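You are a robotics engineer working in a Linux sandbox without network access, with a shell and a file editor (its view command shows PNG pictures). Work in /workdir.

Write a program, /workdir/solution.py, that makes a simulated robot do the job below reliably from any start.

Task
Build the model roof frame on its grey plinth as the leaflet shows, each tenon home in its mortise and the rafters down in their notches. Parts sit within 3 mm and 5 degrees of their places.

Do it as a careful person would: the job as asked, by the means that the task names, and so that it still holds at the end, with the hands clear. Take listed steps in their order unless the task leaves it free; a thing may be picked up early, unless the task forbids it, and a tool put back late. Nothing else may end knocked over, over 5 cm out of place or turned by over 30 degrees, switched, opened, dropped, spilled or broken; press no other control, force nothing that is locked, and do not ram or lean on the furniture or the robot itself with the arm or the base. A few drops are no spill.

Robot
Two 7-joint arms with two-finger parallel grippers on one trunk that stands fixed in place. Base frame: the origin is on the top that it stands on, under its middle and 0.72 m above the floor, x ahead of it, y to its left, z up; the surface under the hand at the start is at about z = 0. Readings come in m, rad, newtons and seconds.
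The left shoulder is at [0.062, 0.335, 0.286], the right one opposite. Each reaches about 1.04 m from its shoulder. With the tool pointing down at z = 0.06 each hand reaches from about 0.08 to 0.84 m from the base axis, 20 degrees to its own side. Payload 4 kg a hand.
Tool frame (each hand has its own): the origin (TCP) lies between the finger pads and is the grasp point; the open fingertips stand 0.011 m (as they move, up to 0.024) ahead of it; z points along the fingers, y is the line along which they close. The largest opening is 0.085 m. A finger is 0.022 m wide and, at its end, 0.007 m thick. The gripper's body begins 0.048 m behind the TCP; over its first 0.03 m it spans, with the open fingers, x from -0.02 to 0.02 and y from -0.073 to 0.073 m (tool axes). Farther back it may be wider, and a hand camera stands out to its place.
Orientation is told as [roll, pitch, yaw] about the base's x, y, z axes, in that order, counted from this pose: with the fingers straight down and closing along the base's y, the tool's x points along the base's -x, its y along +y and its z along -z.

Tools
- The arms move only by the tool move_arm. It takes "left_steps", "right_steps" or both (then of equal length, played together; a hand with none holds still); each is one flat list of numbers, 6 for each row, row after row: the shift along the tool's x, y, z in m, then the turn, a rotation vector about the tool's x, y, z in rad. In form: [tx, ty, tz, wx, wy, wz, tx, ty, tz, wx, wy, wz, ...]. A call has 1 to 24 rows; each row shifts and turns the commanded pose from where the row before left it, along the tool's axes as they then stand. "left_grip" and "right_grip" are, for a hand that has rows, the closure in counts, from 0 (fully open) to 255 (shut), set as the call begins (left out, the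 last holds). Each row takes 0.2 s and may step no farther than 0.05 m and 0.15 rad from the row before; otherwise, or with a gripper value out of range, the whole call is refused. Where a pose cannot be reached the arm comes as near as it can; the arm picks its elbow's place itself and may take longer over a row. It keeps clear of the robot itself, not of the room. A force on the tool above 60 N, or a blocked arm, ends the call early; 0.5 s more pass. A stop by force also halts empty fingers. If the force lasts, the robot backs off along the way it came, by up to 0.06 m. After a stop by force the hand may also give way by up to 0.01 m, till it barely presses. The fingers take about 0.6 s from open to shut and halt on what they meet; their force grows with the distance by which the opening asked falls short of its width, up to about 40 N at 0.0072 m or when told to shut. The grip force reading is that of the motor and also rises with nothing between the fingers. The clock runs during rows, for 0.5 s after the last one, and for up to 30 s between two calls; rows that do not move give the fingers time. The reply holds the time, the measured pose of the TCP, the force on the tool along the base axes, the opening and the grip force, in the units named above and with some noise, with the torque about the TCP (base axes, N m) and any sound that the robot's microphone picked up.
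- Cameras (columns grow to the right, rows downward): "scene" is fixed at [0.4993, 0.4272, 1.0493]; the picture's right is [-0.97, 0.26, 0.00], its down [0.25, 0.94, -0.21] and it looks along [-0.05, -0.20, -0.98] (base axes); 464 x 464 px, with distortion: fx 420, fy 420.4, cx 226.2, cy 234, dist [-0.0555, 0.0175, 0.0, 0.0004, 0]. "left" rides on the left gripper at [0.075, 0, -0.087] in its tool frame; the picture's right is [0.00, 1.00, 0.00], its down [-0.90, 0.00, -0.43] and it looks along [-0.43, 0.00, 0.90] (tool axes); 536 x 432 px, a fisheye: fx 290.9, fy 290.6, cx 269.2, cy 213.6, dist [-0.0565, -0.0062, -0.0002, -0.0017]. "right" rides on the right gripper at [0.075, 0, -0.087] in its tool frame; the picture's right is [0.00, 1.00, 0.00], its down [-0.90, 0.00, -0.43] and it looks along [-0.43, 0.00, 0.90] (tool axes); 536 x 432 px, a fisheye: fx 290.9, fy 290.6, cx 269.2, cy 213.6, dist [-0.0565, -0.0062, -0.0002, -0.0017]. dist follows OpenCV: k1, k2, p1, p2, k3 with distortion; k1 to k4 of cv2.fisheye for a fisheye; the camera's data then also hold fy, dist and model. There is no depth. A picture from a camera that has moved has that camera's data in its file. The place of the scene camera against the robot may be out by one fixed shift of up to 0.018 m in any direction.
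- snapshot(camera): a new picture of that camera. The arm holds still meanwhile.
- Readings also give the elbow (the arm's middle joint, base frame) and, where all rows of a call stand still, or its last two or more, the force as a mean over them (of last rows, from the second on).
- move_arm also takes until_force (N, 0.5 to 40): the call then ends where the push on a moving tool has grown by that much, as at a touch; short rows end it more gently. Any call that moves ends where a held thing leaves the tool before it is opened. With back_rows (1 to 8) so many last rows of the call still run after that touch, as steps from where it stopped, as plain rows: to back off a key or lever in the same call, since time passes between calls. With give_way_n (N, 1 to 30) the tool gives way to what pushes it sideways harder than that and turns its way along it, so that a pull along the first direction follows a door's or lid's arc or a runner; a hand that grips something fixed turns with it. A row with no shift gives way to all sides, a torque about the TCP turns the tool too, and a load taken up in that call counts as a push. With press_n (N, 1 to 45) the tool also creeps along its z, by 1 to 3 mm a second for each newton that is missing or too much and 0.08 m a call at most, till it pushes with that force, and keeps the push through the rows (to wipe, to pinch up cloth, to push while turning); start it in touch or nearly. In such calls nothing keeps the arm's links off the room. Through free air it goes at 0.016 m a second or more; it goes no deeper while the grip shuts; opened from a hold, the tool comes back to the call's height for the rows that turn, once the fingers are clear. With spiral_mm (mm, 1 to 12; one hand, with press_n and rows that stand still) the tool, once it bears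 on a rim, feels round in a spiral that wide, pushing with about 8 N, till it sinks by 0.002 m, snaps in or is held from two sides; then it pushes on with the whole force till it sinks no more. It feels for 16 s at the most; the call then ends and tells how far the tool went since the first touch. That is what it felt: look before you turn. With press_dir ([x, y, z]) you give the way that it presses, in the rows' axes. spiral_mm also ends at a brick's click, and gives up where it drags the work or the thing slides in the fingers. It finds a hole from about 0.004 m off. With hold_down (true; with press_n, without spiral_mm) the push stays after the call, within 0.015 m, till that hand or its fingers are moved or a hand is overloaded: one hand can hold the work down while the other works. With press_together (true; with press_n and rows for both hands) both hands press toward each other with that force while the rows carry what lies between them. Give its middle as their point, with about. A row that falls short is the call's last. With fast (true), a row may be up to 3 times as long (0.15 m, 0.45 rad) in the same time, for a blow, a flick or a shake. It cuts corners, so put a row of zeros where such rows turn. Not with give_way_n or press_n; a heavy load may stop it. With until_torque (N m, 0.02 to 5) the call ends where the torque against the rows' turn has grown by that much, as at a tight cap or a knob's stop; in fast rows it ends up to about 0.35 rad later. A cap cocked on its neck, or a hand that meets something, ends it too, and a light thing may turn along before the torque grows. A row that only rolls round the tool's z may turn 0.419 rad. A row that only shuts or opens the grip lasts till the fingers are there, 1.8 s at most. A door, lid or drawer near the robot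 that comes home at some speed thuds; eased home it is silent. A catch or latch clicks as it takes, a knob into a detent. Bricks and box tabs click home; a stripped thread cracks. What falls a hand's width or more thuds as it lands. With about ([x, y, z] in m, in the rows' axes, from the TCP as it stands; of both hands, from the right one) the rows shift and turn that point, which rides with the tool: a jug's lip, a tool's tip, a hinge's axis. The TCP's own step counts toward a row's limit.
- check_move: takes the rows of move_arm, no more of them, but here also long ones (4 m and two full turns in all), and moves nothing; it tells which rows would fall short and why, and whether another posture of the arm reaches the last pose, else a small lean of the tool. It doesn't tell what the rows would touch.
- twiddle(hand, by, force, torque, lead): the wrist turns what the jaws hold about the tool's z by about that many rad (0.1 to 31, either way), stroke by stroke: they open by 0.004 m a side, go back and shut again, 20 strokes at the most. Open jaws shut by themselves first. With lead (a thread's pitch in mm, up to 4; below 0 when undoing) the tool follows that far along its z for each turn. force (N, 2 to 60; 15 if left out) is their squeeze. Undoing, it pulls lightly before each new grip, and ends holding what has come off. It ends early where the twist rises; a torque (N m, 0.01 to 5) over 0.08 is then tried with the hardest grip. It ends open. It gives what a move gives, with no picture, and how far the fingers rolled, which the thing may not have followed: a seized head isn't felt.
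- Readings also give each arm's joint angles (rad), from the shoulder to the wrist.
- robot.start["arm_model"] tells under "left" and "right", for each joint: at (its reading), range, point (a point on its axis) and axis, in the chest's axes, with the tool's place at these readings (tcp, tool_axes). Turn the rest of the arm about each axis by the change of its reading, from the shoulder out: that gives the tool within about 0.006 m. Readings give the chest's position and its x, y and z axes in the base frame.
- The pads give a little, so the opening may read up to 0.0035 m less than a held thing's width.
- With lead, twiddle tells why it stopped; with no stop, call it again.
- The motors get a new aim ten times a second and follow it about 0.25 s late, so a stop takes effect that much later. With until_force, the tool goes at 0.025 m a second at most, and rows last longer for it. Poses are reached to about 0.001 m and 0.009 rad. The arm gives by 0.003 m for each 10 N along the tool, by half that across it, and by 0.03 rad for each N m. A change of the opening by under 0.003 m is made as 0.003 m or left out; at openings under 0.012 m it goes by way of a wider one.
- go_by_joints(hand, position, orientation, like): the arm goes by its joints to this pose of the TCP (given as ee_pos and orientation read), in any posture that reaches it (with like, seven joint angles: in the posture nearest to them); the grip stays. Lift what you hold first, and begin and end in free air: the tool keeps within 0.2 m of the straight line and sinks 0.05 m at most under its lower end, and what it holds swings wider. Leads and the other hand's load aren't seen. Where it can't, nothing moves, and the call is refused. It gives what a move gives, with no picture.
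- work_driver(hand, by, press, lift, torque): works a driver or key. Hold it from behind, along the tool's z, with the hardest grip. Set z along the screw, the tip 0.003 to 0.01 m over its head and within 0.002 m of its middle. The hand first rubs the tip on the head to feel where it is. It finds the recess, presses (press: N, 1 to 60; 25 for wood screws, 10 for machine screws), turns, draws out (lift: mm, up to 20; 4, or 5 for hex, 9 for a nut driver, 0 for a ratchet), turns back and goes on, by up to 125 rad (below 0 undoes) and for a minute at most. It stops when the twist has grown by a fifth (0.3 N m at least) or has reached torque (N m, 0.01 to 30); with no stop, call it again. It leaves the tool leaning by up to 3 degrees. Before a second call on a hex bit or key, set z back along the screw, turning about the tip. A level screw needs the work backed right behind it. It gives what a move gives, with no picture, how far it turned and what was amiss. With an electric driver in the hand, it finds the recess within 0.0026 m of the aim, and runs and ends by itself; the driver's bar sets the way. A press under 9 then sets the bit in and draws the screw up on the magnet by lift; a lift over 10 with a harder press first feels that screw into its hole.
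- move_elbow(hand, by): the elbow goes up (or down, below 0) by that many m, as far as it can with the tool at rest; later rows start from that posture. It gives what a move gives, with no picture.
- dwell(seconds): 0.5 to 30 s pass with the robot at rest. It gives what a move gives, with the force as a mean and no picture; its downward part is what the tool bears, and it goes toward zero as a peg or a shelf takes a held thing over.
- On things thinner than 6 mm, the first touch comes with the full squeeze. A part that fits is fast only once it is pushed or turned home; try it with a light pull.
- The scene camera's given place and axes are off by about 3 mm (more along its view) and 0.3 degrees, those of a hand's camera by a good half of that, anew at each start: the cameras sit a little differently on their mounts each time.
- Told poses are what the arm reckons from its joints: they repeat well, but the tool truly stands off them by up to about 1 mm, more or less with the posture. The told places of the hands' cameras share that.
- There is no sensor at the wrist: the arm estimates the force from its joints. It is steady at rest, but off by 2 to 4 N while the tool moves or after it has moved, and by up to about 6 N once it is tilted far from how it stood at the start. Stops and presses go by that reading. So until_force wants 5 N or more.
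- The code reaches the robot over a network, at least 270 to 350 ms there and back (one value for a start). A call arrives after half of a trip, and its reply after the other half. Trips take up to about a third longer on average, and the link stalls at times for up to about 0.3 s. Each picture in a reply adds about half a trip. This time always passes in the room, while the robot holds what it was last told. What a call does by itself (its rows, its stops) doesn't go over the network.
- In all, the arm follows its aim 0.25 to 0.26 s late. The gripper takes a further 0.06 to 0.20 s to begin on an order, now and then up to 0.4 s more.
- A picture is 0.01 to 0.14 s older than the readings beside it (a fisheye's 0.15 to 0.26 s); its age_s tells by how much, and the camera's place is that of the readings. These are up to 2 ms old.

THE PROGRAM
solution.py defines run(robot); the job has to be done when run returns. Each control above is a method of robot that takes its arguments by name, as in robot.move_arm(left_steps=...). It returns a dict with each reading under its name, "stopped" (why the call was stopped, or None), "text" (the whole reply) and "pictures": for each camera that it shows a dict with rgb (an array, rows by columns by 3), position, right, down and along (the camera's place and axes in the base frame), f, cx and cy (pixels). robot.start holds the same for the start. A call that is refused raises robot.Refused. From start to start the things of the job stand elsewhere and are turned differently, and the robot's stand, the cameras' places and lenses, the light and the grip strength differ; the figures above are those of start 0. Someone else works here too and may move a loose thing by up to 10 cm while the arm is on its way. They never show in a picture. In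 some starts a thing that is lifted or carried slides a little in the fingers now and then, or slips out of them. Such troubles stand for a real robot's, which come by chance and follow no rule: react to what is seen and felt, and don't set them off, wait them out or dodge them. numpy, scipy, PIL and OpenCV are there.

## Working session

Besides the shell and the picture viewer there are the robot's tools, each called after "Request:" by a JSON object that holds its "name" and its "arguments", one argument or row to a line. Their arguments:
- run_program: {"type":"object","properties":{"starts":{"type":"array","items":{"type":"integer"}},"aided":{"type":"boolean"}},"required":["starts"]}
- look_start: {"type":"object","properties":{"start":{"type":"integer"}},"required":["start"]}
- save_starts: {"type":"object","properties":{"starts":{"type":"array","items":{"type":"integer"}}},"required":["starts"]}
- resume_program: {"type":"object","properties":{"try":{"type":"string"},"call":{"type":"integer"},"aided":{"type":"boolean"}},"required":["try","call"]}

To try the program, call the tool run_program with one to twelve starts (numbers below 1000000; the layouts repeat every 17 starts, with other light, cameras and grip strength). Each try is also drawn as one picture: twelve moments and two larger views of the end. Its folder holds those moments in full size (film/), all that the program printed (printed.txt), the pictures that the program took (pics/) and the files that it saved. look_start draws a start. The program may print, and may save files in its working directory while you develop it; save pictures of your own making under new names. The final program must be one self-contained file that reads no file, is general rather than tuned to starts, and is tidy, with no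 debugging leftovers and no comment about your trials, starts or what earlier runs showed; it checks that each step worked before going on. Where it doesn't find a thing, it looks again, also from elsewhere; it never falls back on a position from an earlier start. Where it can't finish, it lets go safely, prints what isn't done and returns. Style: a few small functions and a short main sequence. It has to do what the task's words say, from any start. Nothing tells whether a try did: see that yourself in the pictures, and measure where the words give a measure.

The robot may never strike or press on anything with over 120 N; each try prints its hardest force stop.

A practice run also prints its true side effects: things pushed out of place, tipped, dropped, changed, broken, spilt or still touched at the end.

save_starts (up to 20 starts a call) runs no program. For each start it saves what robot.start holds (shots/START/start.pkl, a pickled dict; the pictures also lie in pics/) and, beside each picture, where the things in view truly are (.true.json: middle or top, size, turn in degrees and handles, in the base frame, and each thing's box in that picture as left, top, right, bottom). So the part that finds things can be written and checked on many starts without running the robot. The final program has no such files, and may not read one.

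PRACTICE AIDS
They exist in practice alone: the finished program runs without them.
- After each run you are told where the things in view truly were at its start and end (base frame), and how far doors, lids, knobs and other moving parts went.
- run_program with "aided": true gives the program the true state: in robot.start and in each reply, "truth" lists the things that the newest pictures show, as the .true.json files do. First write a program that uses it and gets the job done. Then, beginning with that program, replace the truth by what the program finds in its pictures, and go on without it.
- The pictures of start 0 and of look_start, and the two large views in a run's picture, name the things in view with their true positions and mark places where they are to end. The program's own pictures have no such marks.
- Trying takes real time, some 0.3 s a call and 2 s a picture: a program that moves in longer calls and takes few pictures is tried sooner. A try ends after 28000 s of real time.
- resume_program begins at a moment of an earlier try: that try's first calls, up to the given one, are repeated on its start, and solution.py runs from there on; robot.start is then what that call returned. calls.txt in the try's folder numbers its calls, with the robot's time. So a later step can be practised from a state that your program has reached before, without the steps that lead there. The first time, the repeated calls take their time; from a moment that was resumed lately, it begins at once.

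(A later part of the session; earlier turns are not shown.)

View /workdir/v/a.png

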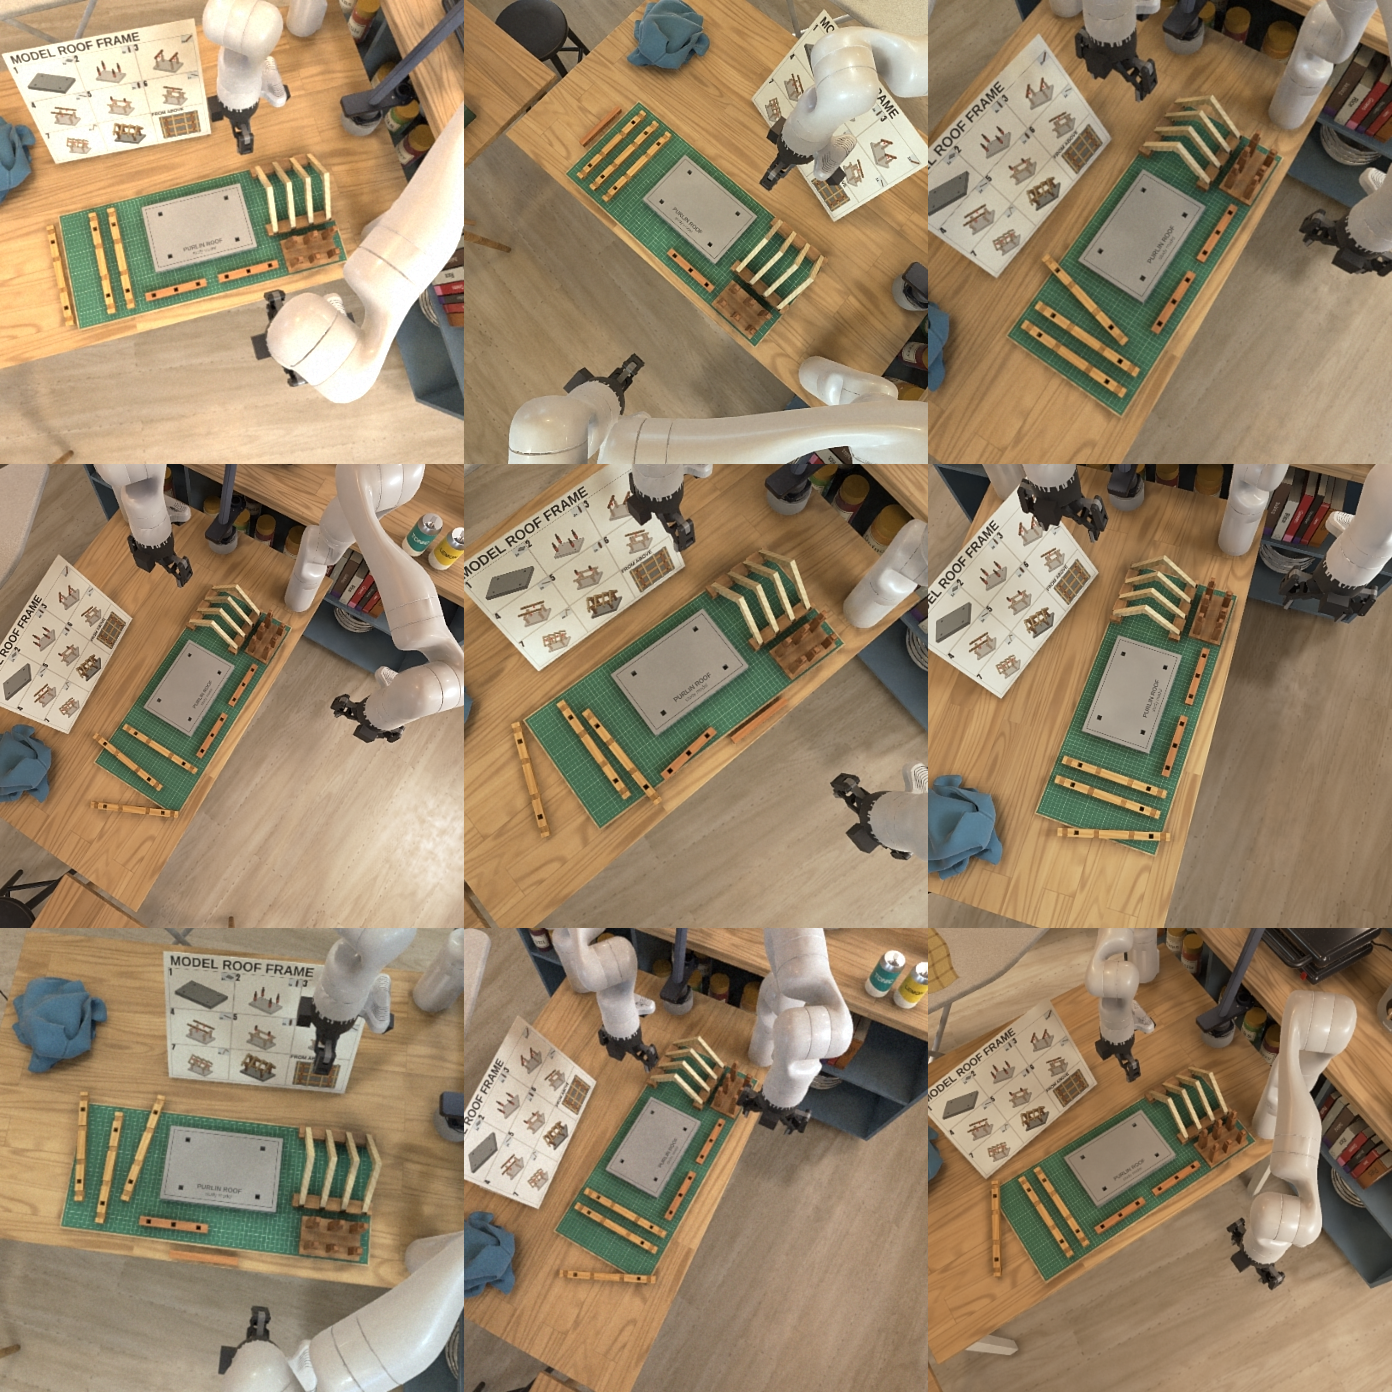

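View /workdir/v/b.png

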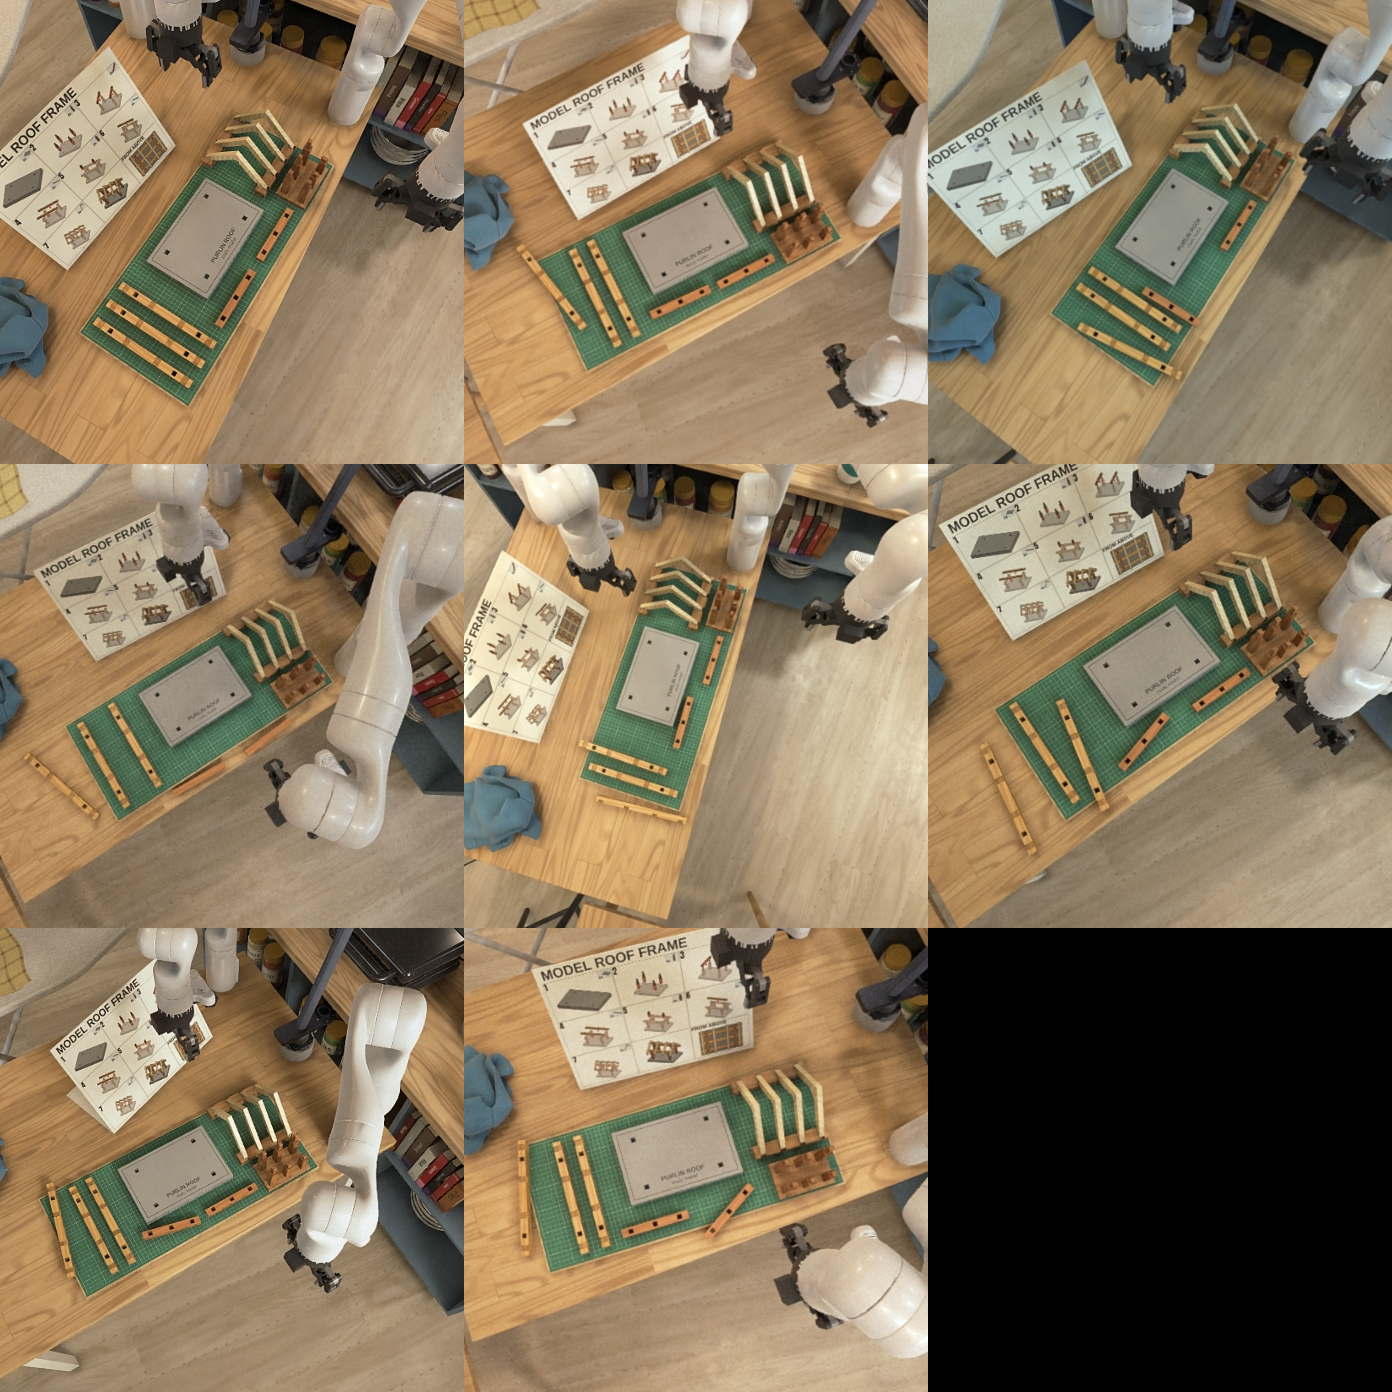

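View /workdir/v/c.png

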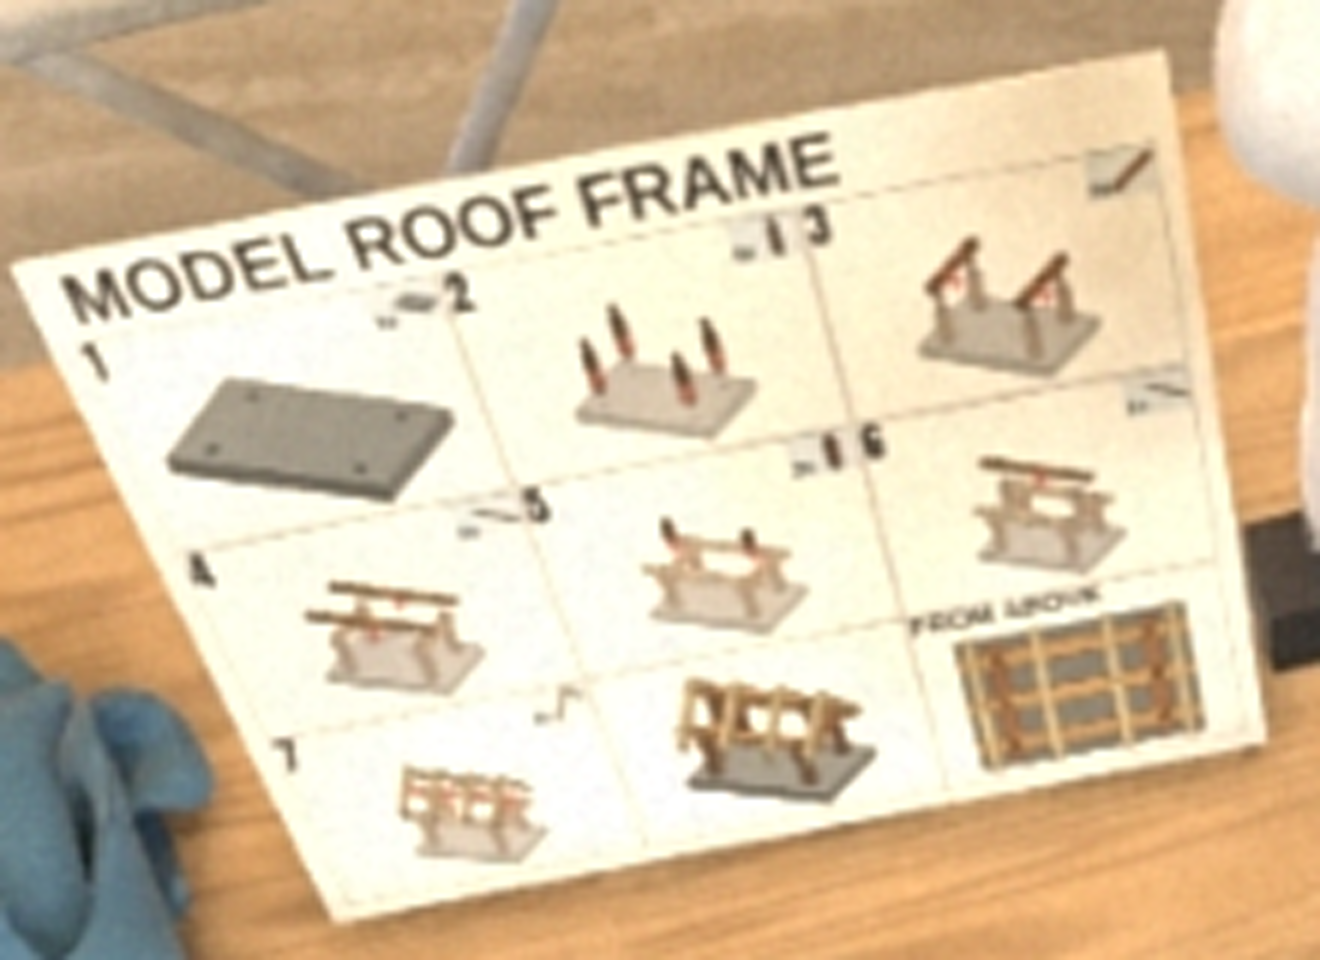

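```bash
cd /workdir; cat > tab.py <<'E'
import json,pickle,sys
for s in map(int,sys.argv[1:]):
    T={}
    for c in ['scene','left','right']:
        for t in json.load(open(f'shots/{s}/pics/000_{c}.true.json'))['things']:
            T[(t['name'],tuple(t['centre']))]=t
    d=pickle.load(open(f'shots/{s}/start.pkl','rb'))
    print('==',s,d['left_ee_pos'],d['right_ee_pos'],'scene',d['pictures']['scene']['position'],d['pictures']['scene']['f'],d['pictures']['left']['f'],d['pictures']['right']['f'],len(T))
    np_=nr=0
    for k in sorted(T):
        t=T[k]
        if 'post' in k[0] or 'rafter' in k[0]: continue
        print('  ',t['name'][:14],t['centre'],t['yaw'],t['tilt'],t['foot_top_z'],[ (a,b) for a,b in t.items() if a not in('name','centre','size','yaw','tilt','foot_top_z','box')] or '')
    print('   posts',' '.join(f"{k[0][0]}{k[1][0]:.3f},{k[1][1]:.3f}" for k in sorted(T) if 'post' in k[0]),set((T[k]['yaw'],T[k]['tilt']) for k in T if 'post' in k[0]))
    print('   raft',' '.join(f"{k[1][0]:.3f},{k[1][1]:.3f}" for k in sorted(T) if 'raft' in k[0]),set((T[k]['yaw'],T[k]['tilt']) for k in T if 'raft' in k[0]))
E
python3 tab.py $(seq 0 16)
```

```text
== 0 [0.4097, 0.4752, 0.333] [0.3716, 0.0626, 0.2565] scene [0.4993 0.4272 1.0493] 420.0 290.9 290.9 16
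   model plinth [0.496, 0.188, 0.02] 180.0 0 [0.009, 0.031] 
   model tie beam [0.405, 0.325, 0.017] -90.0 0 [0.009, 0.025] 
   model tie beam [0.587, 0.324, 0.017] -90.0 0 [0.009, 0.025] 
   notched model  [0.701, 0.211, 0.017] -90.0 0 [0.009, 0.025] 
   notched model  [0.749, 0.211, 0.017] -90.0 0 [0.009, 0.025] 
   notched model  [0.859, 0.213, 0.008] 91.0 0 [0.0, 0.016] 
   posts l0.196,0.291 l0.244,0.290 l0.292,0.290 l0.292,0.338 s0.196,0.339 s0.244,0.338 {(180.0, 0)}
   raft 0.176,0.162 0.222,0.162 0.268,0.161 0.314,0.161 {(180.0, 0)}
== 1 [0.4186, 0.6048, 0.3179] [0.4519, 0.0853, 0.2865] scene [0.4045 0.4073 1.008 ] 384.5 290.9 290.9 16
   model plinth [0.562, 0.204, 0.02] 179.0 0 [0.009, 0.031] 
   model tie beam [0.472, 0.342, 0.017] -91.0 0 [0.009, 0.025] 
   model tie beam [0.931, 0.204, 0.009] -27.0 90 [0.0, 0.018] 
   notched model  [0.767, 0.226, 0.017] -91.0 0 [0.009, 0.025] 
   notched model  [0.815, 0.225, 0.017] -91.0 0 [0.009, 0.025] 
   notched model  [0.863, 0.224, 0.017] -91.0 0 [0.009, 0.025] 
   posts l0.263,0.309 l0.311,0.308 l0.359,0.308 l0.359,0.356 s0.263,0.357 s0.311,0.356 {(179.0, 0)}
   raft 0.242,0.180 0.288,0.180 0.334,0.179 0.380,0.178 {(179.0, 0)}
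== 2 [0.4392, 0.5251, 0.2607] [0.3714, 0.0602, 0.3015] scene [0.7497 0.3697 0.9922] 458.8 290.9 290.9 16
   model plinth [0.516, 0.192, 0.02] 178.0 0 [0.009, 0.031] 
   model tie beam [0.429, 0.332, 0.017] -92.0 0 [0.009, 0.025] 
   model tie beam [0.611, 0.327, 0.017] -92.0 0 [0.009, 0.025] 
   notched model  [0.703, 0.16, 0.017] -104.0 0 [0.009, 0.025] 
   notched model  [0.77, 0.209, 0.017] -92.0 0 [0.009, 0.025] 
   notched model  [0.818, 0.208, 0.017] -92.0 0 [0.009, 0.025] 
   posts l0.219,0.303 l0.267,0.301 l0.315,0.300 l0.316,0.348 s0.220,0.351 s0.268,0.349 {(178.0, 0)}
   raft 0.196,0.175 0.242,0.173 0.288,0.172 0.334,0.170 {(178.0, 0)}
== 3 [0.4342, 0.6146, 0.302] [0.3693, 0.0707, 0.3642] scene [0.6992 0.4197 1.0911] 361.0 290.9 290.9 16
   model plinth [0.507, 0.187, 0.02] 180.0 0 [0.009, 0.031] 
   model tie beam [0.416, 0.325, 0.017] -90.0 0 [0.009, 0.025] 
   model tie beam [0.598, 0.324, 0.017] -90.0 0 [0.009, 0.025] 
   notched model  [0.712, 0.211, 0.017] -90.0 0 [0.009, 0.025] 
   notched model  [0.794, 0.15, 0.017] -96.0 0 [0.009, 0.025] 
   notched model  [0.897, 0.243, 0.013] 116.0 5 [0.0, 0.026] 
   posts l0.207,0.290 l0.255,0.290 l0.303,0.289 l0.303,0.337 s0.207,0.338 s0.255,0.338 {(180.0, 0)}
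   raft 0.187,0.161 0.233,0.161 0.279,0.161 0.325,0.160 {(180.0, 0)}
== 4 [0.449, 0.5921, 0.2771] [0.3763, 0.0045, 0.2804] scene [0.6295 0.3883 1.0631] 482.1 290.9 290.9 16
   model plinth [0.487, 0.175, 0.02] 177.0 0 [0.009, 0.031] 
   model tie beam [0.421, 0.371, 0.009] -93.0 90 [0.0, 0.018] 
   model tie beam [0.587, 0.327, 0.017] -86.0 0 [0.009, 0.025] 
   notched model  [0.703, 0.24, 0.017] 90.0 0 [0.009, 0.025] 
   notched model  [0.74, 0.188, 0.017] -93.0 0 [0.009, 0.025] 
   notched model  [0.887, 0.15, 0.008] 68.0 0 [0.0, 0.016] 
   posts l0.191,0.291 l0.239,0.288 l0.287,0.286 l0.289,0.334 s0.193,0.339 s0.241,0.336 {(177.0, 0)}
   raft 0.166,0.163 0.212,0.161 0.257,0.158 0.303,0.156 {(177.0, 0)}
== 5 [0.3957, 0.4864, 0.3391] [0.3753, 0.0281, 0.3617] scene [0.7882 0.308  1.0184] 419.1 290.9 290.9 16
   model plinth [0.557, 0.184, 0.02] 177.0 0 [0.009, 0.031] 
   model tie beam [0.472, 0.326, 0.017] -93.0 0 [0.009, 0.025] 
   model tie beam [0.654, 0.317, 0.017] -93.0 0 [0.009, 0.025] 
   notched model  [0.763, 0.199, 0.017] -93.0 0 [0.009, 0.025] 
   notched model  [0.811, 0.197, 0.017] -93.0 0 [0.009, 0.025] 
   notched model  [0.887, 0.236, 0.017] 103.0 0 [0.009, 0.025] 
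   posts l0.262,0.300 l0.310,0.298 l0.358,0.296 l0.360,0.344 s0.264,0.348 s0.312,0.346 {(177.0, 0)}
   raft 0.236,0.173 0.282,0.170 0.328,0.168 0.374,0.166 {(177.0, 0)}
== 6 [0.4353, 0.5279, 0.2548] [0.3763, 0.0008, 0.2912] scene [0.4841 0.4032 1.0472] 469.6 290.9 290.9 16
   model plinth [0.53, 0.185, 0.02] 180.0 0 [0.009, 0.031] 
   model tie beam [0.546, 0.384, 0.009] -178.0 90 [0.0, 0.018] 
   model tie beam [0.62, 0.322, 0.017] -90.0 0 [0.009, 0.025] 
   notched model  [0.714, 0.156, 0.017] 80.0 0 [0.009, 0.025] 
   notched model  [0.783, 0.21, 0.017] -90.0 0 [0.009, 0.025] 
   notched model  [0.856, 0.169, 0.017] -82.0 0 [0.009, 0.025] 
   posts l0.229,0.286 l0.277,0.286 l0.325,0.286 l0.325,0.334 s0.229,0.334 s0.277,0.334 {(180.0, 0)}
   raft 0.210,0.157 0.256,0.157 0.302,0.157 0.348,0.157 {(180.0, 0)}
== 7 [0.4143, 0.4253, 0.3147] [0.3711, 0.0613, 0.234] scene [0.7652 0.4169 1.0725] 385.1 290.9 290.9 16
   model plinth [0.491, 0.164, 0.02] 177.0 0 [0.009, 0.031] 
   model tie beam [0.406, 0.306, 0.017] -93.0 0 [0.009, 0.025] 
   model tie beam [0.588, 0.296, 0.017] -93.0 0 [0.009, 0.025] 
   notched model  [0.697, 0.178, 0.017] -93.0 0 [0.009, 0.025] 
   notched model  [0.745, 0.176, 0.017] -93.0 0 [0.009, 0.025] 
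   notched model  [0.867, 0.216, 0.014] 112.0 5 [0.0, 0.028] 
   posts l0.195,0.281 l0.243,0.279 l0.291,0.276 l0.294,0.324 s0.198,0.329 s0.246,0.326 {(177.0, 0)}
   raft 0.170,0.153 0.215,0.151 0.261,0.148 0.307,0.146 {(177.0, 0)}
== 8 [0.4133, 0.629, 0.293] [0.371, 0.0616, 0.2343] scene [0.695  0.7056 1.3648] 529.6 290.9 290.9 16
   model plinth [0.47, 0.191, 0.02] -179.0 0 [0.009, 0.031] 
   model tie beam [0.374, 0.325, 0.017] -89.0 0 [0.009, 0.025] 
   model tie beam [0.556, 0.33, 0.017] -89.0 0 [0.009, 0.025] 
   notched model  [0.674, 0.221, 0.017] -89.0 0 [0.009, 0.025] 
   notched model  [0.722, 0.222, 0.017] -89.0 0 [0.009, 0.025] 
   notched model  [0.846, 0.178, 0.014] 64.0 5 [0.0, 0.028] 
   posts l0.166,0.284 l0.214,0.285 l0.261,0.334 l0.262,0.286 s0.165,0.332 s0.213,0.333 {(-179.0, 0)}
   raft 0.151,0.155 0.197,0.156 0.243,0.157 0.289,0.158 {(-179.0, 0)}
== 9 [0.4369, 0.5245, 0.2681] [0.3749, 0.0351, 0.3127] scene [0.8499 0.3751 0.9722] 423.9 290.9 290.9 16
   model plinth [0.567, 0.173, 0.02] 176.0 0 [0.009, 0.031] 
   model tie beam [0.485, 0.316, 0.017] -94.0 0 [0.009, 0.025] 
   model tie beam [0.666, 0.303, 0.017] -94.0 0 [0.009, 0.025] 
   notched model  [0.773, 0.183, 0.017] -94.0 0 [0.009, 0.025] 
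   notched model  [0.821, 0.18, 0.017] -94.0 0 [0.009, 0.025] 
   notched model  [0.869, 0.176, 0.017] -94.0 0 [0.009, 0.025] 
   posts l0.274,0.295 l0.322,0.292 l0.370,0.288 l0.373,0.336 s0.277,0.343 s0.325,0.340 {(176.0, 0)}
   raft 0.246,0.168 0.291,0.165 0.337,0.161 0.383,0.158 {(176.0, 0)}
== 10 [0.4201, 0.6425, 0.313] [0.371, 0.0628, 0.3384] scene [0.6932 0.5759 1.3924] 593.7 290.9 290.9 16
   model plinth [0.493, 0.184, 0.02] 178.0 0 [0.009, 0.031] 
   model tie beam [0.405, 0.323, 0.017] -92.0 0 [0.009, 0.025] 
   model tie beam [0.577, 0.311, 0.017] 86.0 0 [0.009, 0.025] 
   notched model  [0.699, 0.203, 0.017] -92.0 0 [0.009, 0.025] 
   notched model  [0.747, 0.201, 0.017] -92.0 0 [0.009, 0.025] 
   notched model  [0.827, 0.128, 0.017] -79.0 0 [0.009, 0.025] 
   posts l0.195,0.293 l0.243,0.292 l0.291,0.290 l0.293,0.338 s0.197,0.341 s0.245,0.340 {(178.0, 0)}
   raft 0.173,0.165 0.219,0.163 0.265,0.162 0.311,0.161 {(178.0, 0)}
== 11 [0.4063, 0.4164, 0.3638] [0.3752, 0.0253, 0.2994] scene [0.8202 0.3312 0.9895] 414.5 290.9 290.9 16
   model plinth [0.509, 0.178, 0.02] 180.0 0 [0.009, 0.031] 
   model tie beam [0.418, 0.315, 0.017] -90.0 0 [0.009, 0.025] 
   model tie beam [0.682, 0.283, 0.017] -179.0 0 [0.009, 0.025] 
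   notched model  [0.714, 0.201, 0.017] -90.0 0 [0.009, 0.025] 
   notched model  [0.762, 0.201, 0.017] -90.0 0 [0.009, 0.025] 
   notched model  [0.817, 0.257, 0.017] -82.0 0 [0.009, 0.025] 
   posts l0.209,0.281 l0.257,0.281 l0.305,0.280 l0.305,0.328 s0.209,0.329 s0.257,0.329 {(180.0, 0)}
   raft 0.188,0.152 0.234,0.152 0.280,0.151 0.326,0.151 {(180.0, 0)}
== 12 [0.452, 0.5052, 0.3204] [0.375, 0.0282, 0.2911] scene [0.5459 0.4245 1.0778] 398.4 290.9 290.9 16
   model plinth [0.479, 0.179, 0.02] -180.0 0 [0.009, 0.031] 
   model tie beam [0.373, 0.379, 0.009] 93.0 90 [0.0, 0.018] 
   model tie beam [0.587, 0.373, 0.009] -94.0 90 [0.0, 0.018] 
   notched model  [0.684, 0.205, 0.017] -90.0 0 [0.009, 0.025] 
   notched model  [0.78, 0.205, 0.017] -90.0 0 [0.009, 0.025] 
   notched model  [0.904, 0.193, 0.008] -71.0 0 [0.0, 0.016] 
   posts l0.178,0.279 l0.226,0.280 l0.274,0.280 l0.274,0.328 s0.178,0.327 s0.226,0.328 {(-180.0, 0)}
   raft 0.159,0.150 0.205,0.150 0.251,0.151 0.297,0.151 {(-180.0, 0)}
== 13 [0.3819, 0.5482, 0.3627] [0.3727, 0.0517, 0.2641] scene [0.7133 0.3457 1.0546] 368.1 290.9 290.9 16
   model plinth [0.496, 0.191, 0.02] 178.0 0 [0.009, 0.031] 
   model tie beam [0.408, 0.331, 0.017] -92.0 0 [0.009, 0.025] 
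   model tie beam [0.606, 0.297, 0.017] -90.0 0 [0.009, 0.025] 
   notched model  [0.746, 0.161, 0.017] 87.0 0 [0.009, 0.025] 
   notched model  [0.798, 0.207, 0.017] -92.0 0 [0.009, 0.025] 
   notched model  [0.867, 0.25, 0.009] 92.0 90 [0.0, 0.018] 
   posts l0.198,0.301 l0.246,0.300 l0.294,0.298 l0.296,0.346 s0.200,0.349 s0.248,0.348 {(178.0, 0)}
   raft 0.175,0.173 0.221,0.172 0.267,0.170 0.313,0.169 {(178.0, 0)}
== 14 [0.4123, 0.4723, 0.3001] [0.3734, 0.0446, 0.2747] scene [0.6951 0.4865 1.0376] 485.8 290.9 290.9 16
   model plinth [0.492, 0.177, 0.02] 180.0 0 [0.009, 0.031] 
   model tie beam [0.401, 0.315, 0.017] -90.0 0 [0.009, 0.025] 
   model tie beam [0.607, 0.309, 0.017] -75.0 0 [0.009, 0.025] 
   notched model  [0.73, 0.252, 0.017] 78.0 0 [0.009, 0.025] 
   notched model  [0.794, 0.2, 0.017] -90.0 0 [0.009, 0.025] 
   notched model  [0.908, 0.235, 0.008] -97.0 0 [0.0, 0.016] 
   posts l0.192,0.280 l0.240,0.280 l0.288,0.280 l0.288,0.328 s0.192,0.328 s0.240,0.328 {(180.0, 0)}
   raft 0.172,0.152 0.218,0.151 0.264,0.151 0.310,0.151 {(180.0, 0)}
== 15 [0.418, 0.579, 0.3426] [0.3757, 0.0155, 0.3219] scene [0.663  0.6894 1.3584] 545.9 290.9 290.9 16
   model plinth [0.505, 0.174, 0.02] 179.0 0 [0.009, 0.031] 
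   model tie beam [0.415, 0.312, 0.017] -91.0 0 [0.009, 0.025] 
   model tie beam [0.586, 0.298, 0.017] 76.0 0 [0.009, 0.025] 
   notched model  [0.71, 0.196, 0.017] -91.0 0 [0.009, 0.025] 
   notched model  [0.758, 0.196, 0.017] -91.0 0 [0.009, 0.025] 
   notched model  [0.83, 0.153, 0.017] 78.0 0 [0.009, 0.025] 
   posts l0.205,0.279 l0.253,0.279 l0.301,0.278 l0.302,0.326 s0.206,0.327 s0.254,0.327 {(179.0, 0)}
   raft 0.185,0.151 0.231,0.150 0.277,0.149 0.323,0.149 {(179.0, 0)}
== 16 [0.4693, 0.46, 0.3258] [0.3753, -0.0243, 0.3198] scene [0.6022 0.3682 1.047 ] 464.3 290.9 290.9 16
   model plinth [0.569, 0.165, 0.02] 177.0 0 [0.009, 0.031] 
   model tie beam [0.506, 0.327, 0.017] -61.0 0 [0.009, 0.025] 
   model tie beam [0.667, 0.296, 0.017] -93.0 0 [0.009, 0.025] 
   notched model  [0.775, 0.178, 0.017] -93.0 0 [0.009, 0.025] 
   notched model  [0.823, 0.175, 0.017] -93.0 0 [0.009, 0.025] 
   notched model  [0.921, 0.14, 0.015] 74.0 11 [0.0, 0.03] 
   posts l0.274,0.283 l0.322,0.280 l0.370,0.278 l0.373,0.326 s0.277,0.331 s0.325,0.328 {(177.0, 0)}
   raft 0.248,0.156 0.294,0.153 0.340,0.150 0.386,0.148 {(177.0, 0)}
```

```bash
cd /workdir; cat > base.py <<'E'
import pickle, time
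import numpy as np
from scipy.spatial.transform import Rotation as Rot
R0 = np.diag([-1., 1., -1.])
def ori(roll=0, pitch=0, yaw=0):
    return Rot.from_euler('xyz', [roll, pitch, yaw], degrees=True).as_matrix() @ R0
class Arm:
    def __init__(s, robot, side):
        s.robot, s.side = robot, side
        s.take(robot.start); s.p, s.R = s.mp.copy(), s.mR.copy()
    def take(s, r):
        s.r = r
        s.mp = np.array(r[s.side + '_ee_pos']); s.mR = Rot.from_euler('xyz', r[s.side + '_orientation']).as_matrix() @ R0
    def rows(s, p0, Ra, p, R, step=.045, turn=.14):
        w = Rot.from_matrix(Ra.T @ R).as_rotvec()
        n = max(1, int(np.ceil(max(np.linalg.norm(p - p0) / step, np.linalg.norm(w) / turn))))
        out = []
        for i in range(n):
            Ri = Ra @ Rot.from_rotvec(w * i / n).as_matrix()
            out.append(list(Ri.T @ (p - p0) / n) + list(w / n))
        return out
    def go(s, p, R=None, grip=None, step=.045, **kw):
        p = np.array(p, float); R = s.R if R is None else R
        rows = s.rows(s.mp, s.mR, p, R, step)
        if grip is not None: kw[s.side + '_grip'] = grip
        for i in range(0, len(rows), 24):
            t = time.time()
            r = s.robot.move_arm(**{s.side + '_steps': [float(v) for row in rows[i:i + 24] for v in row]}, **kw)
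            s.take(r)
        s.p, s.R = p, R
        print(s.side, 'go', np.round(p, 4), 'err mm', np.round((s.mp - p) * 1e3, 1), 'rot', np.round(Rot.from_matrix(s.mR @ R.T).as_rotvec(), 4), r['stopped'], r[s.side + '_force'], r[s.side + '_width'], 't', r['clock'], 'pics', list(r['pictures']), 'real %.1f' % (time.time() - t))
        return r
CAM = np.array([.075, 0, -.087]); ALONG = np.array([-.43, 0, .90]) / np.hypot(.43, .9)
def aim(target, dist, R):
    return np.array(target) - R @ (CAM + ALONG * dist)
LOG = []
def snap(robot, arm, name, cam=None):
    t = time.time()
    r = robot.snapshot(camera=cam or arm.side)
    LOG.append((name, dict(r['pictures'][cam or arm.side]), {k: v for k, v in r.items() if k != 'pictures'}))
    print('snap', name, 'real %.1f' % (time.time() - t), r['clock'])
    pickle.dump(LOG, open('log.pkl', 'wb'))
    return r
E
cat base.py > solution.py; cat >> solution.py <<'E'
def run(robot):
    L, Rr = Arm(robot, 'left'), Arm(robot, 'right')
    r = Rr.go([.33, -.15, .40]); print(r['text'])
    L.go([.45, .3, .3], ori())
    R = ori(yaw=-90, pitch=-15)
    L.go([.55, .1, .3], R)
    L.go([.62, .02, .22], R); r = snap(robot, L, 'leaf1'); print(r['text'])
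    L.go([.48, .02, .22], R); snap(robot, L, 'leaf2')
    L.go([.48, .05, .14], R); snap(robot, L, 'leaf3')
    L.go([.60, .05, .14], R); snap(robot, L, 'leaf4')
    L.go([.5, .2, .2], ori())
    snap(robot, L, 'over')
    L.go([.5, .188, .12], ori()); snap(robot, L, 'plinth')
    L.go([.6, .24, .06], ori()); snap(robot, L, 'mortise')
    L.go([.6, .324, .05], ori()); snap(robot, L, 'tie')
    L.go([.74, .28, .05], ori()); snap(robot, L, 'notched')
    L.go([.74, .2, .12], ori()); snap(robot, L, 'notched2')
    L.go([.5, .25, .2], ori())
    L.go([.33, .31, .2], ori()); snap(robot, L, 'posts')
    L.go([.27, .31, .16], ori()); snap(robot, L, 'posts2')
    L.go([.3, .16, .17], ori()); snap(robot, L, 'rafters')
    L.go([.4, .16, .2], ori(yaw=90))
    L.go([.38, .16, .17], ori(yaw=175)); snap(robot, L, 'rafters2')
    L.go([.38, .16, .1], ori(yaw=175, pitch=-20)); snap(robot, L, 'rafters3')
    L.go([.38, .31, .1], ori(yaw=175, pitch=-20)); snap(robot, L, 'posts3')
    r = L.go([.45, .31, .3], ori(yaw=175)); print(r['text'])
E
```

```text
(no output)
```

Request:
{"name": "run_program", "arguments": {
  "starts": [0],
  "aided": true
}}

```text
start 0: the program crashed; ended at 11 s after 5 calls; force stops 0; side effects: none; picture: runs/003_start0/film.png
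truly, at the start (base frame, m): model plinth middle [0.496, 0.188, 0.02], turned 180.0 degrees; long model post middle [0.292, 0.29, 0.067], turned 180.0 degrees; long model post middle [0.244, 0.29, 0.067], turned 180.0 degrees; long model post middle [0.196, 0.291, 0.067], turned 180.0 degrees; long model post middle [0.292, 0.338, 0.067], turned 180.0 degrees; model tie beam middle [0.587, 0.324, 0.017], turned -90.0 degrees; short model post middle [0.244, 0.338, 0.048], turned 180.0 degrees; model tie beam middle [0.405, 0.325, 0.017], turned -90.0 degrees; short model post middle [0.196, 0.339, 0.048], turned 180.0 degrees; notched model beam middle [0.701, 0.211, 0.017], turned -90.0 degrees; notched model beam middle [0.749, 0.211, 0.017], turned -90.0 degrees; notched model beam middle [0.859, 0.213, 0.008], turned 91.0 degrees; model rafter pair middle [0.314, 0.161, 0.067], turned 180.0 degrees; model rafter pair middle [0.268, 0.161, 0.067], turned 180.0 degrees; model rafter pair middle [0.222, 0.162, 0.067], turned 180.0 degrees; model rafter pair middle [0.176, 0.162, 0.067], turned 180.0 degrees
truly, at the end (base frame, m): model plinth middle [0.496, 0.188, 0.02], turned 180.0 degrees; long model post middle [0.292, 0.29, 0.067], turned 180.0 degrees; long model post middle [0.244, 0.29, 0.067], turned 180.0 degrees; long model post middle [0.196, 0.291, 0.067], turned 180.0 degrees; long model post middle [0.292, 0.338, 0.067], turned 180.0 degrees; model tie beam middle [0.587, 0.324, 0.017], turned -90.0 degrees; short model post middle [0.244, 0.338, 0.048], turned 180.0 degrees; model tie beam middle [0.405, 0.325, 0.017], turned -90.0 degrees; short model post middle [0.196, 0.339, 0.048], turned 180.0 degrees; notched model beam middle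 [0.701, 0.211, 0.017], turned -90.0 degrees; notched model beam middle [0.749, 0.211, 0.017], turned -90.0 degrees; notched model beam middle [0.859, 0.213, 0.008], turned 91.0 degrees; model rafter pair middle [0.314, 0.161, 0.067], turned 180.0 degrees; model rafter pair middle [0.268, 0.161, 0.067], turned 180.0 degrees; model rafter pair middle [0.222, 0.162, 0.067], turned 180.0 degrees; model rafter pair middle [0.176, 0.162, 0.067], turned 180.0 degrees
right go [ 0.33 -0.15  0.4 ] err mm [-0.5  0.8  0. ] rot [-0.002  0.     0.   ] None [1.0, 0.9, 0.1] 0.0851 t 2.7 pics [] real 2.4
clock: 2.7
left_ee_pos: [0.4094, 0.4753, 0.333]
left_orientation: [0.002, -0.002, -0.004]
left_force: [-0.2, -0.4, 0.3]
left_moment: [0.08, -0.04, 0.0]
left_width: 0.0851
left_grasp_force: 0.0
left_joint angles: [0.349, 0.209, 0.929, 1.614, -0.168, 1.4, -2.541]
left_elbow: [0.1489, 0.3058, 0.696]
right_ee_pos: [0.3295, -0.1492, 0.4]
right_orientation: [0.002, 0.0, -0.002]
right_force: [1.0, 0.9, 0.1]
right_moment: [-0.18, 0.09, -0.15]
right_width: 0.0851
right_grasp_force: 0.0
right_joint angles: [0.637, 0.021, 0.054, 1.539, -0.003, 1.58, 2.559]
right_elbow: [0.071, -0.3291, 0.706]
right joints allow a turn about the tool's z of: [5.585, -0.349]
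chest position: [0.0002, -0.0001, 0.2858]
chest axes: [[1.0, 0.0, 0.0], [0.0, 1.0, 0.0], [0.0, 0.0, 1.0]]
left go [0.45 0.3  0.3 ] err mm [-0.3  1.4 -0.1] rot [ 0.002 -0.002 -0.004] None [-0.4, -1.0, 0.9] 0.0851 t 5.3 pics [] real 2.5
left go [0.55 0.1  0.3 ] err mm [ 1.9  0.2 -0.4] rot [0.0038 0.0068 0.005 ] None [-0.4, -0.2, 1.0] 0.0851 t 8.6 pics [] real 3.3
left go [0.62 0.02 0.22] err mm [-0.4 -0.5  1.5] rot [-0.0022 -0.0039  0.0008] None [-0.3, -1.1, 0.6] 0.0851 t 10.8 pics [] real 2.0
Traceback (most recent call last):
  File "solution.py", line 50, in run
    L.go([.62, .02, .22], R); r = snap(robot, L, 'leaf1'); print(r['text'])
                                  ~~~~^^^^^^^^^^^^^^^^^^^
  File "solution.py", line 41, in snap
    print('snap', name, 'real %.1f' % (time.time() - t), r['clock'])
                                                         ~^^^^^^^^^
KeyError: 'clock'
```

Request:
{"name": "run_program", "arguments": {
  "starts": [0]
}}

```text
start 0: the program ran to its end; ended at 53 s after 38 calls; force stops 0; side effects: none; picture: runs/004_start0/film.png
truly, at the start (base frame, m): model plinth middle [0.496, 0.188, 0.02], turned 180.0 degrees; long model post middle [0.292, 0.29, 0.067], turned 180.0 degrees; long model post middle [0.244, 0.29, 0.067], turned 180.0 degrees; long model post middle [0.196, 0.291, 0.067], turned 180.0 degrees; long model post middle [0.292, 0.338, 0.067], turned 180.0 degrees; model tie beam middle [0.587, 0.324, 0.017], turned -90.0 degrees; short model post middle [0.244, 0.338, 0.048], turned 180.0 degrees; model tie beam middle [0.405, 0.325, 0.017], turned -90.0 degrees; short model post middle [0.196, 0.339, 0.048], turned 180.0 degrees; notched model beam middle [0.701, 0.211, 0.017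], turned -90.0 degrees; notched model beam middle [0.749, 0.211, 0.017], turned -90.0 degrees; notched model beam middle [0.859, 0.213, 0.008], turned 91.0 degrees; model rafter pair middle [0.314, 0.161, 0.067], turned 180.0 degrees; model rafter pair middle [0.268, 0.161, 0.067], turned 180.0 degrees; model rafter pair middle [0.222, 0.162, 0.067], turned 180.0 degrees; model rafter pair middle [0.176, 0.162, 0.067], turned 180.0 degrees
truly, at the end (base frame, m): model plinth middle [0.496, 0.188, 0.02], turned 180.0 degrees; long model post middle [0.292, 0.29, 0.067], turned 180.0 degrees; long model post middle [0.244, 0.29, 0.067], turned 180.0 degrees; long model post middle [0.196, 0.291, 0.067], turned 180.0 degrees; long model post middle [0.292, 0.338, 0.067], turned 180.0 degrees; model tie beam middle [0.587, 0.324, 0.017], turned -90.0 degrees; short model post middle [0.244, 0.338, 0.048], turned 180.0 degrees; model tie beam middle [0.405, 0.325, 0.017], turned -90.0 degrees; short model post middle [0.196, 0.339, 0.048], turned 180.0 degrees; notched model beam middle [0.701, 0.211, 0.017], turned -90.0 degrees; notched model beam middle [0.749, 0.211, 0.017], turned -90.0 degrees; notched model beam middle [0.859, 0.213, 0.008], turned 91.0 degrees; model rafter pair middle [0.314, 0.161, 0.067], turned 180.0 degrees; model rafter pair middle [0.268, 0.161, 0.067], turned 180.0 degrees; model rafter pair middle [0.222, 0.162, 0.067], turned 180.0 degrees; model rafter pair middle [0.176, 0.162, 0.067], turned 180.0 degrees
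ken', 'pictures']
left go [0.5  0.25 0.2 ] err mm [ 0.5  0.3 -0.7] rot [0.002 0.002 0.002] None [1.1, -0.8, 0.7] 0.0851 t 36.2 pics [] real 2.7
left go [0.33 0.31 0.2 ] err mm [ 0.1 -0.2 -0.7] rot [-0.002 -0.002  0.002] None [1.0, -1.6, 0.2] 0.0851 t 38.0 pics [] real 1.9
snap posts real 1.4 ['stopped', 'text', 'taken', 'pictures']
left go [0.27 0.31 0.16] err mm [ 0.7 -0.2 -0.4] rot [0.    0.    0.003] None [0.2, -0.5, 0.2] 0.0851 t 39.9 pics [] real 1.3
snap posts2 real 1.4 ['stopped', 'text', 'taken', 'pictures']
left go [0.3  0.16 0.17] err mm [ 0.6  0.  -0.8] rot [0.001 0.002 0.002] None [0.4, 0.0, 1.0] 0.0851 t 43.0 pics [] real 2.3
snap rafters real 1.5 ['stopped', 'text', 'taken', 'pictures']
left go [0.4  0.16 0.2 ] err mm [-44.6   1.1 -14.6] rot [ 5.000e-04 -4.500e-03 -7.048e-01] None [1.0, -1.2, 1.1] 0.0851 t 45.9 pics [] real 2.1
left go [0.38 0.16 0.17] err mm [-25.8   2.4  15.5] rot [ 0.0024 -0.0057 -2.1823] None [0.2, -1.3, 0.5] 0.0851 t 47.0 pics [] real 0.9
snap rafters2 real 1.5 ['stopped', 'text', 'taken', 'pictures']
left go [0.38 0.16 0.1 ] err mm [-26.1   4.4  62.4] rot [-0.2692 -0.1192 -2.1795] None [0.9, -1.0, 0.5] 0.0851 t 48.8 pics [] real 1.3
snap rafters3 real 1.7 ['stopped', 'text', 'taken', 'pictures']
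left go [0.38 0.31 0.1 ] err mm [ -24.5 -145.9   62.6] rot [-0.27   -0.1171 -2.178 ] None [0.5, 0.3, -0.3] 0.0851 t 50.4 pics [] real 1.0
snap posts3 real 1.3 ['stopped', 'text', 'taken', 'pictures']
left go [0.45 0.31 0.3 ] err mm [ -96.9 -147.6  -95.8] rot [ 0.0536  0.0057 -2.1972] None [1.4, -0.6, -1.2] 0.0851 t 52.4 pics [] real 1.6
clock: 52.4
left_ee_pos: [0.3531, 0.1624, 0.2042]
left_orientation: [-0.012, -0.042, 0.857]
left_force: [1.4, -0.6, -1.2]
left_moment: [0.19, 0.08, -0.1]
left_width: 0.0851
left_grasp_force: 0.0
left_joint angles: [1.319, 1.377, 2.3, 2.04, -1.021, 2.051, -3.058]
left_elbow: [0.178, -0.0669, 0.362]
left hand out of reach, approached as far as the arm can: row 2 (row 2: joint 6, 7 at its end (1 is at the shoulder); short by 0.043 m and 0.07 rad)
right_ee_pos: [0.3296, -0.1492, 0.4]
right_orientation: [0.004, -0.001, -0.002]
right_force: [1.0, 1.1, 0.0]
right_moment: [-0.19, 0.1, -0.16]
right_width: 0.0851
right_grasp_force: 0.1
right_joint angles: [0.637, 0.021, 0.054, 1.539, -0.003, 1.578, 2.557]
right_elbow: [0.071, -0.3291, 0.706]
left joints allow a turn about the tool's z of: [6.283, 0.0]
chest position: [0.0002, -0.0001, 0.2858]
chest axes: [[1.0, 0.0, 0.0], [0.0, 1.0, 0.0], [0.0, 0.0, 1.0]]
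```

```bash
cd /workdir; ls runs/004_start0 runs/004_start0/pics | head -50; head -32 runs/004_start0/printed.txt | cut -c1-200; python3 -c "
import pickle,cv2,numpy as np
L=pickle.load(open('runs/004_start0/log.pkl','rb'))
print([l[0] for l in L])
im={l[0]:l[1]['rgb'][...,::-1] for l in L}
def sheet(n,names,s=1.5):
    a=[cv2.resize(im[k],None,fx=s,fy=s,interpolation=cv2.INTER_CUBIC) for k in names]
    cv2.imwrite(n,np.vstack([np.hstack(a[:2]),np.hstack(a[2:4])]))
sheet('v/a.png',['leaf1','leaf2','leaf3','leaf4'])
sheet('v/b.png',['plinth','mortise','tie','notched'])
sheet('v/c.png',['posts','posts2','rafters','rafters3'])
"
```

```text
runs/004_start0:
calls.txt
film
film.png
log.pkl
pics
printed.txt
solution.py

runs/004_start0/pics:
000_left.json
000_left.png
000_right.json
000_right.png
000_scene.json
000_scene.png
007_left.json
007_left.png
009_left.json
009_left.png
011_left.json
011_left.png
014_left.json
014_left.png
017_left.json
017_left.png
019_left.json
019_left.png
021_left.json
021_left.png
024_left.json
024_left.png
026_left.json
026_left.png
028_left.json
028_left.png
032_left.json
032_left.png
034_left.json
034_left.png
037_left.json
037_left.png
040_left.json
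040_left.png
043_left.json
043_left.png
045_left.json
045_left.png
right go [ 0.33 -0.15  0.4 ] err mm [-0.5  0.8  0. ] rot [-0.002  0.     0.   ] None [1.0, 0.9, 0.1] 0.0851 t 2.7 pics [] real 2.6
clock: 2.7
left_ee_pos: [0.4094, 0.4753, 0.333]
left_orientation: [0.002, -0.002, -0.004]
left_force: [-0.2, -0.4, 0.3]
left_moment: [0.08, -0.04, 0.0]
left_width: 0.0851
left_grasp_force: 0.0
left_joint angles: [0.349, 0.209, 0.929, 1.614, -0.168, 1.4, -2.541]
left_elbow: [0.1489, 0.3058, 0.696]
right_ee_pos: [0.3295, -0.1492, 0.4]
right_orientation: [0.002, 0.0, -0.002]
right_force: [1.0, 0.9, 0.1]
right_moment: [-0.18, 0.09, -0.15]
right_width: 0.0851
right_grasp_force: 0.0
right_joint angles: [0.637, 0.021, 0.054, 1.539, -0.003, 1.58, 2.559]
right_elbow: [0.071, -0.3291, 0.706]
right joints allow a turn about the tool's z of: [5.585, -0.349]
chest position: [0.0002, -0.0001, 0.2858]
chest axes: [[1.0, 0.0, 0.0], [0.0, 1.0, 0.0], [0.0, 0.0, 1.0]]
left go [0.45 0.3  0.3 ] err mm [-0.3  1.4 -0.1] rot [ 0.002 -0.002 -0.004] None [-0.4, -1.0, 0.9] 0.0851 t 5.3 pics [] real 2.4
left go [0.55 0.1  0.3 ] err mm [ 0.8  2.1 -0.7] rot [0.0018 0.     0.0048] None [-0.6, -0.5, 1.3] 0.0851 t 8.7 pics [] real 3.7
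left go [0.62 0.02 0.22] err mm [0.2 1.1 0.6] rot [0.0038 0.     0.0038] None [-0.3, -0.2, 1.0] 0.0851 t 11.0 pics [] real 2.1
snap leaf1 real 2.2 ['stopped', 'text', 'taken', 'pictures']
taken
left go [0.48 0.02 0.22] err mm [ 0.7  0.  -1.1] rot [0.0038 0.     0.0038] None [0.1, 0.5, 1.2] 0.0851 t 13.9 pics [] real 2.0
snap leaf2 real 1.5 ['stopped', 'text', 'taken', 'pictures']
left go [0.48 0.05 0.14] err mm [ 0.9  0.4 -0.6] rot [0.0018 0.     0.0038] None [-0.6, -0.7, 1.1] 0.0851 t 15.8 pics [] real 1.3
snap leaf3 real 1.2 ['stopped', 'text', 'taken', 'pictures']
left go [0.6  0.05 0.14] err mm [0.  0.6 0.3] rot [0.0018 0.     0.0038] None [1.7, -1.4, 0.6] 0.0851 t 18.5 pics [] real 2.4
snap leaf4 real 1.3 ['stopped', 'text', 'taken', 'pictures']
['leaf1', 'leaf2', 'leaf3', 'leaf4', 'over', 'plinth', 'mortise', 'tie', 'notched', 'notched2', 'posts', 'posts2', 'rafters', 'rafters2', 'rafters3', 'posts3']
```

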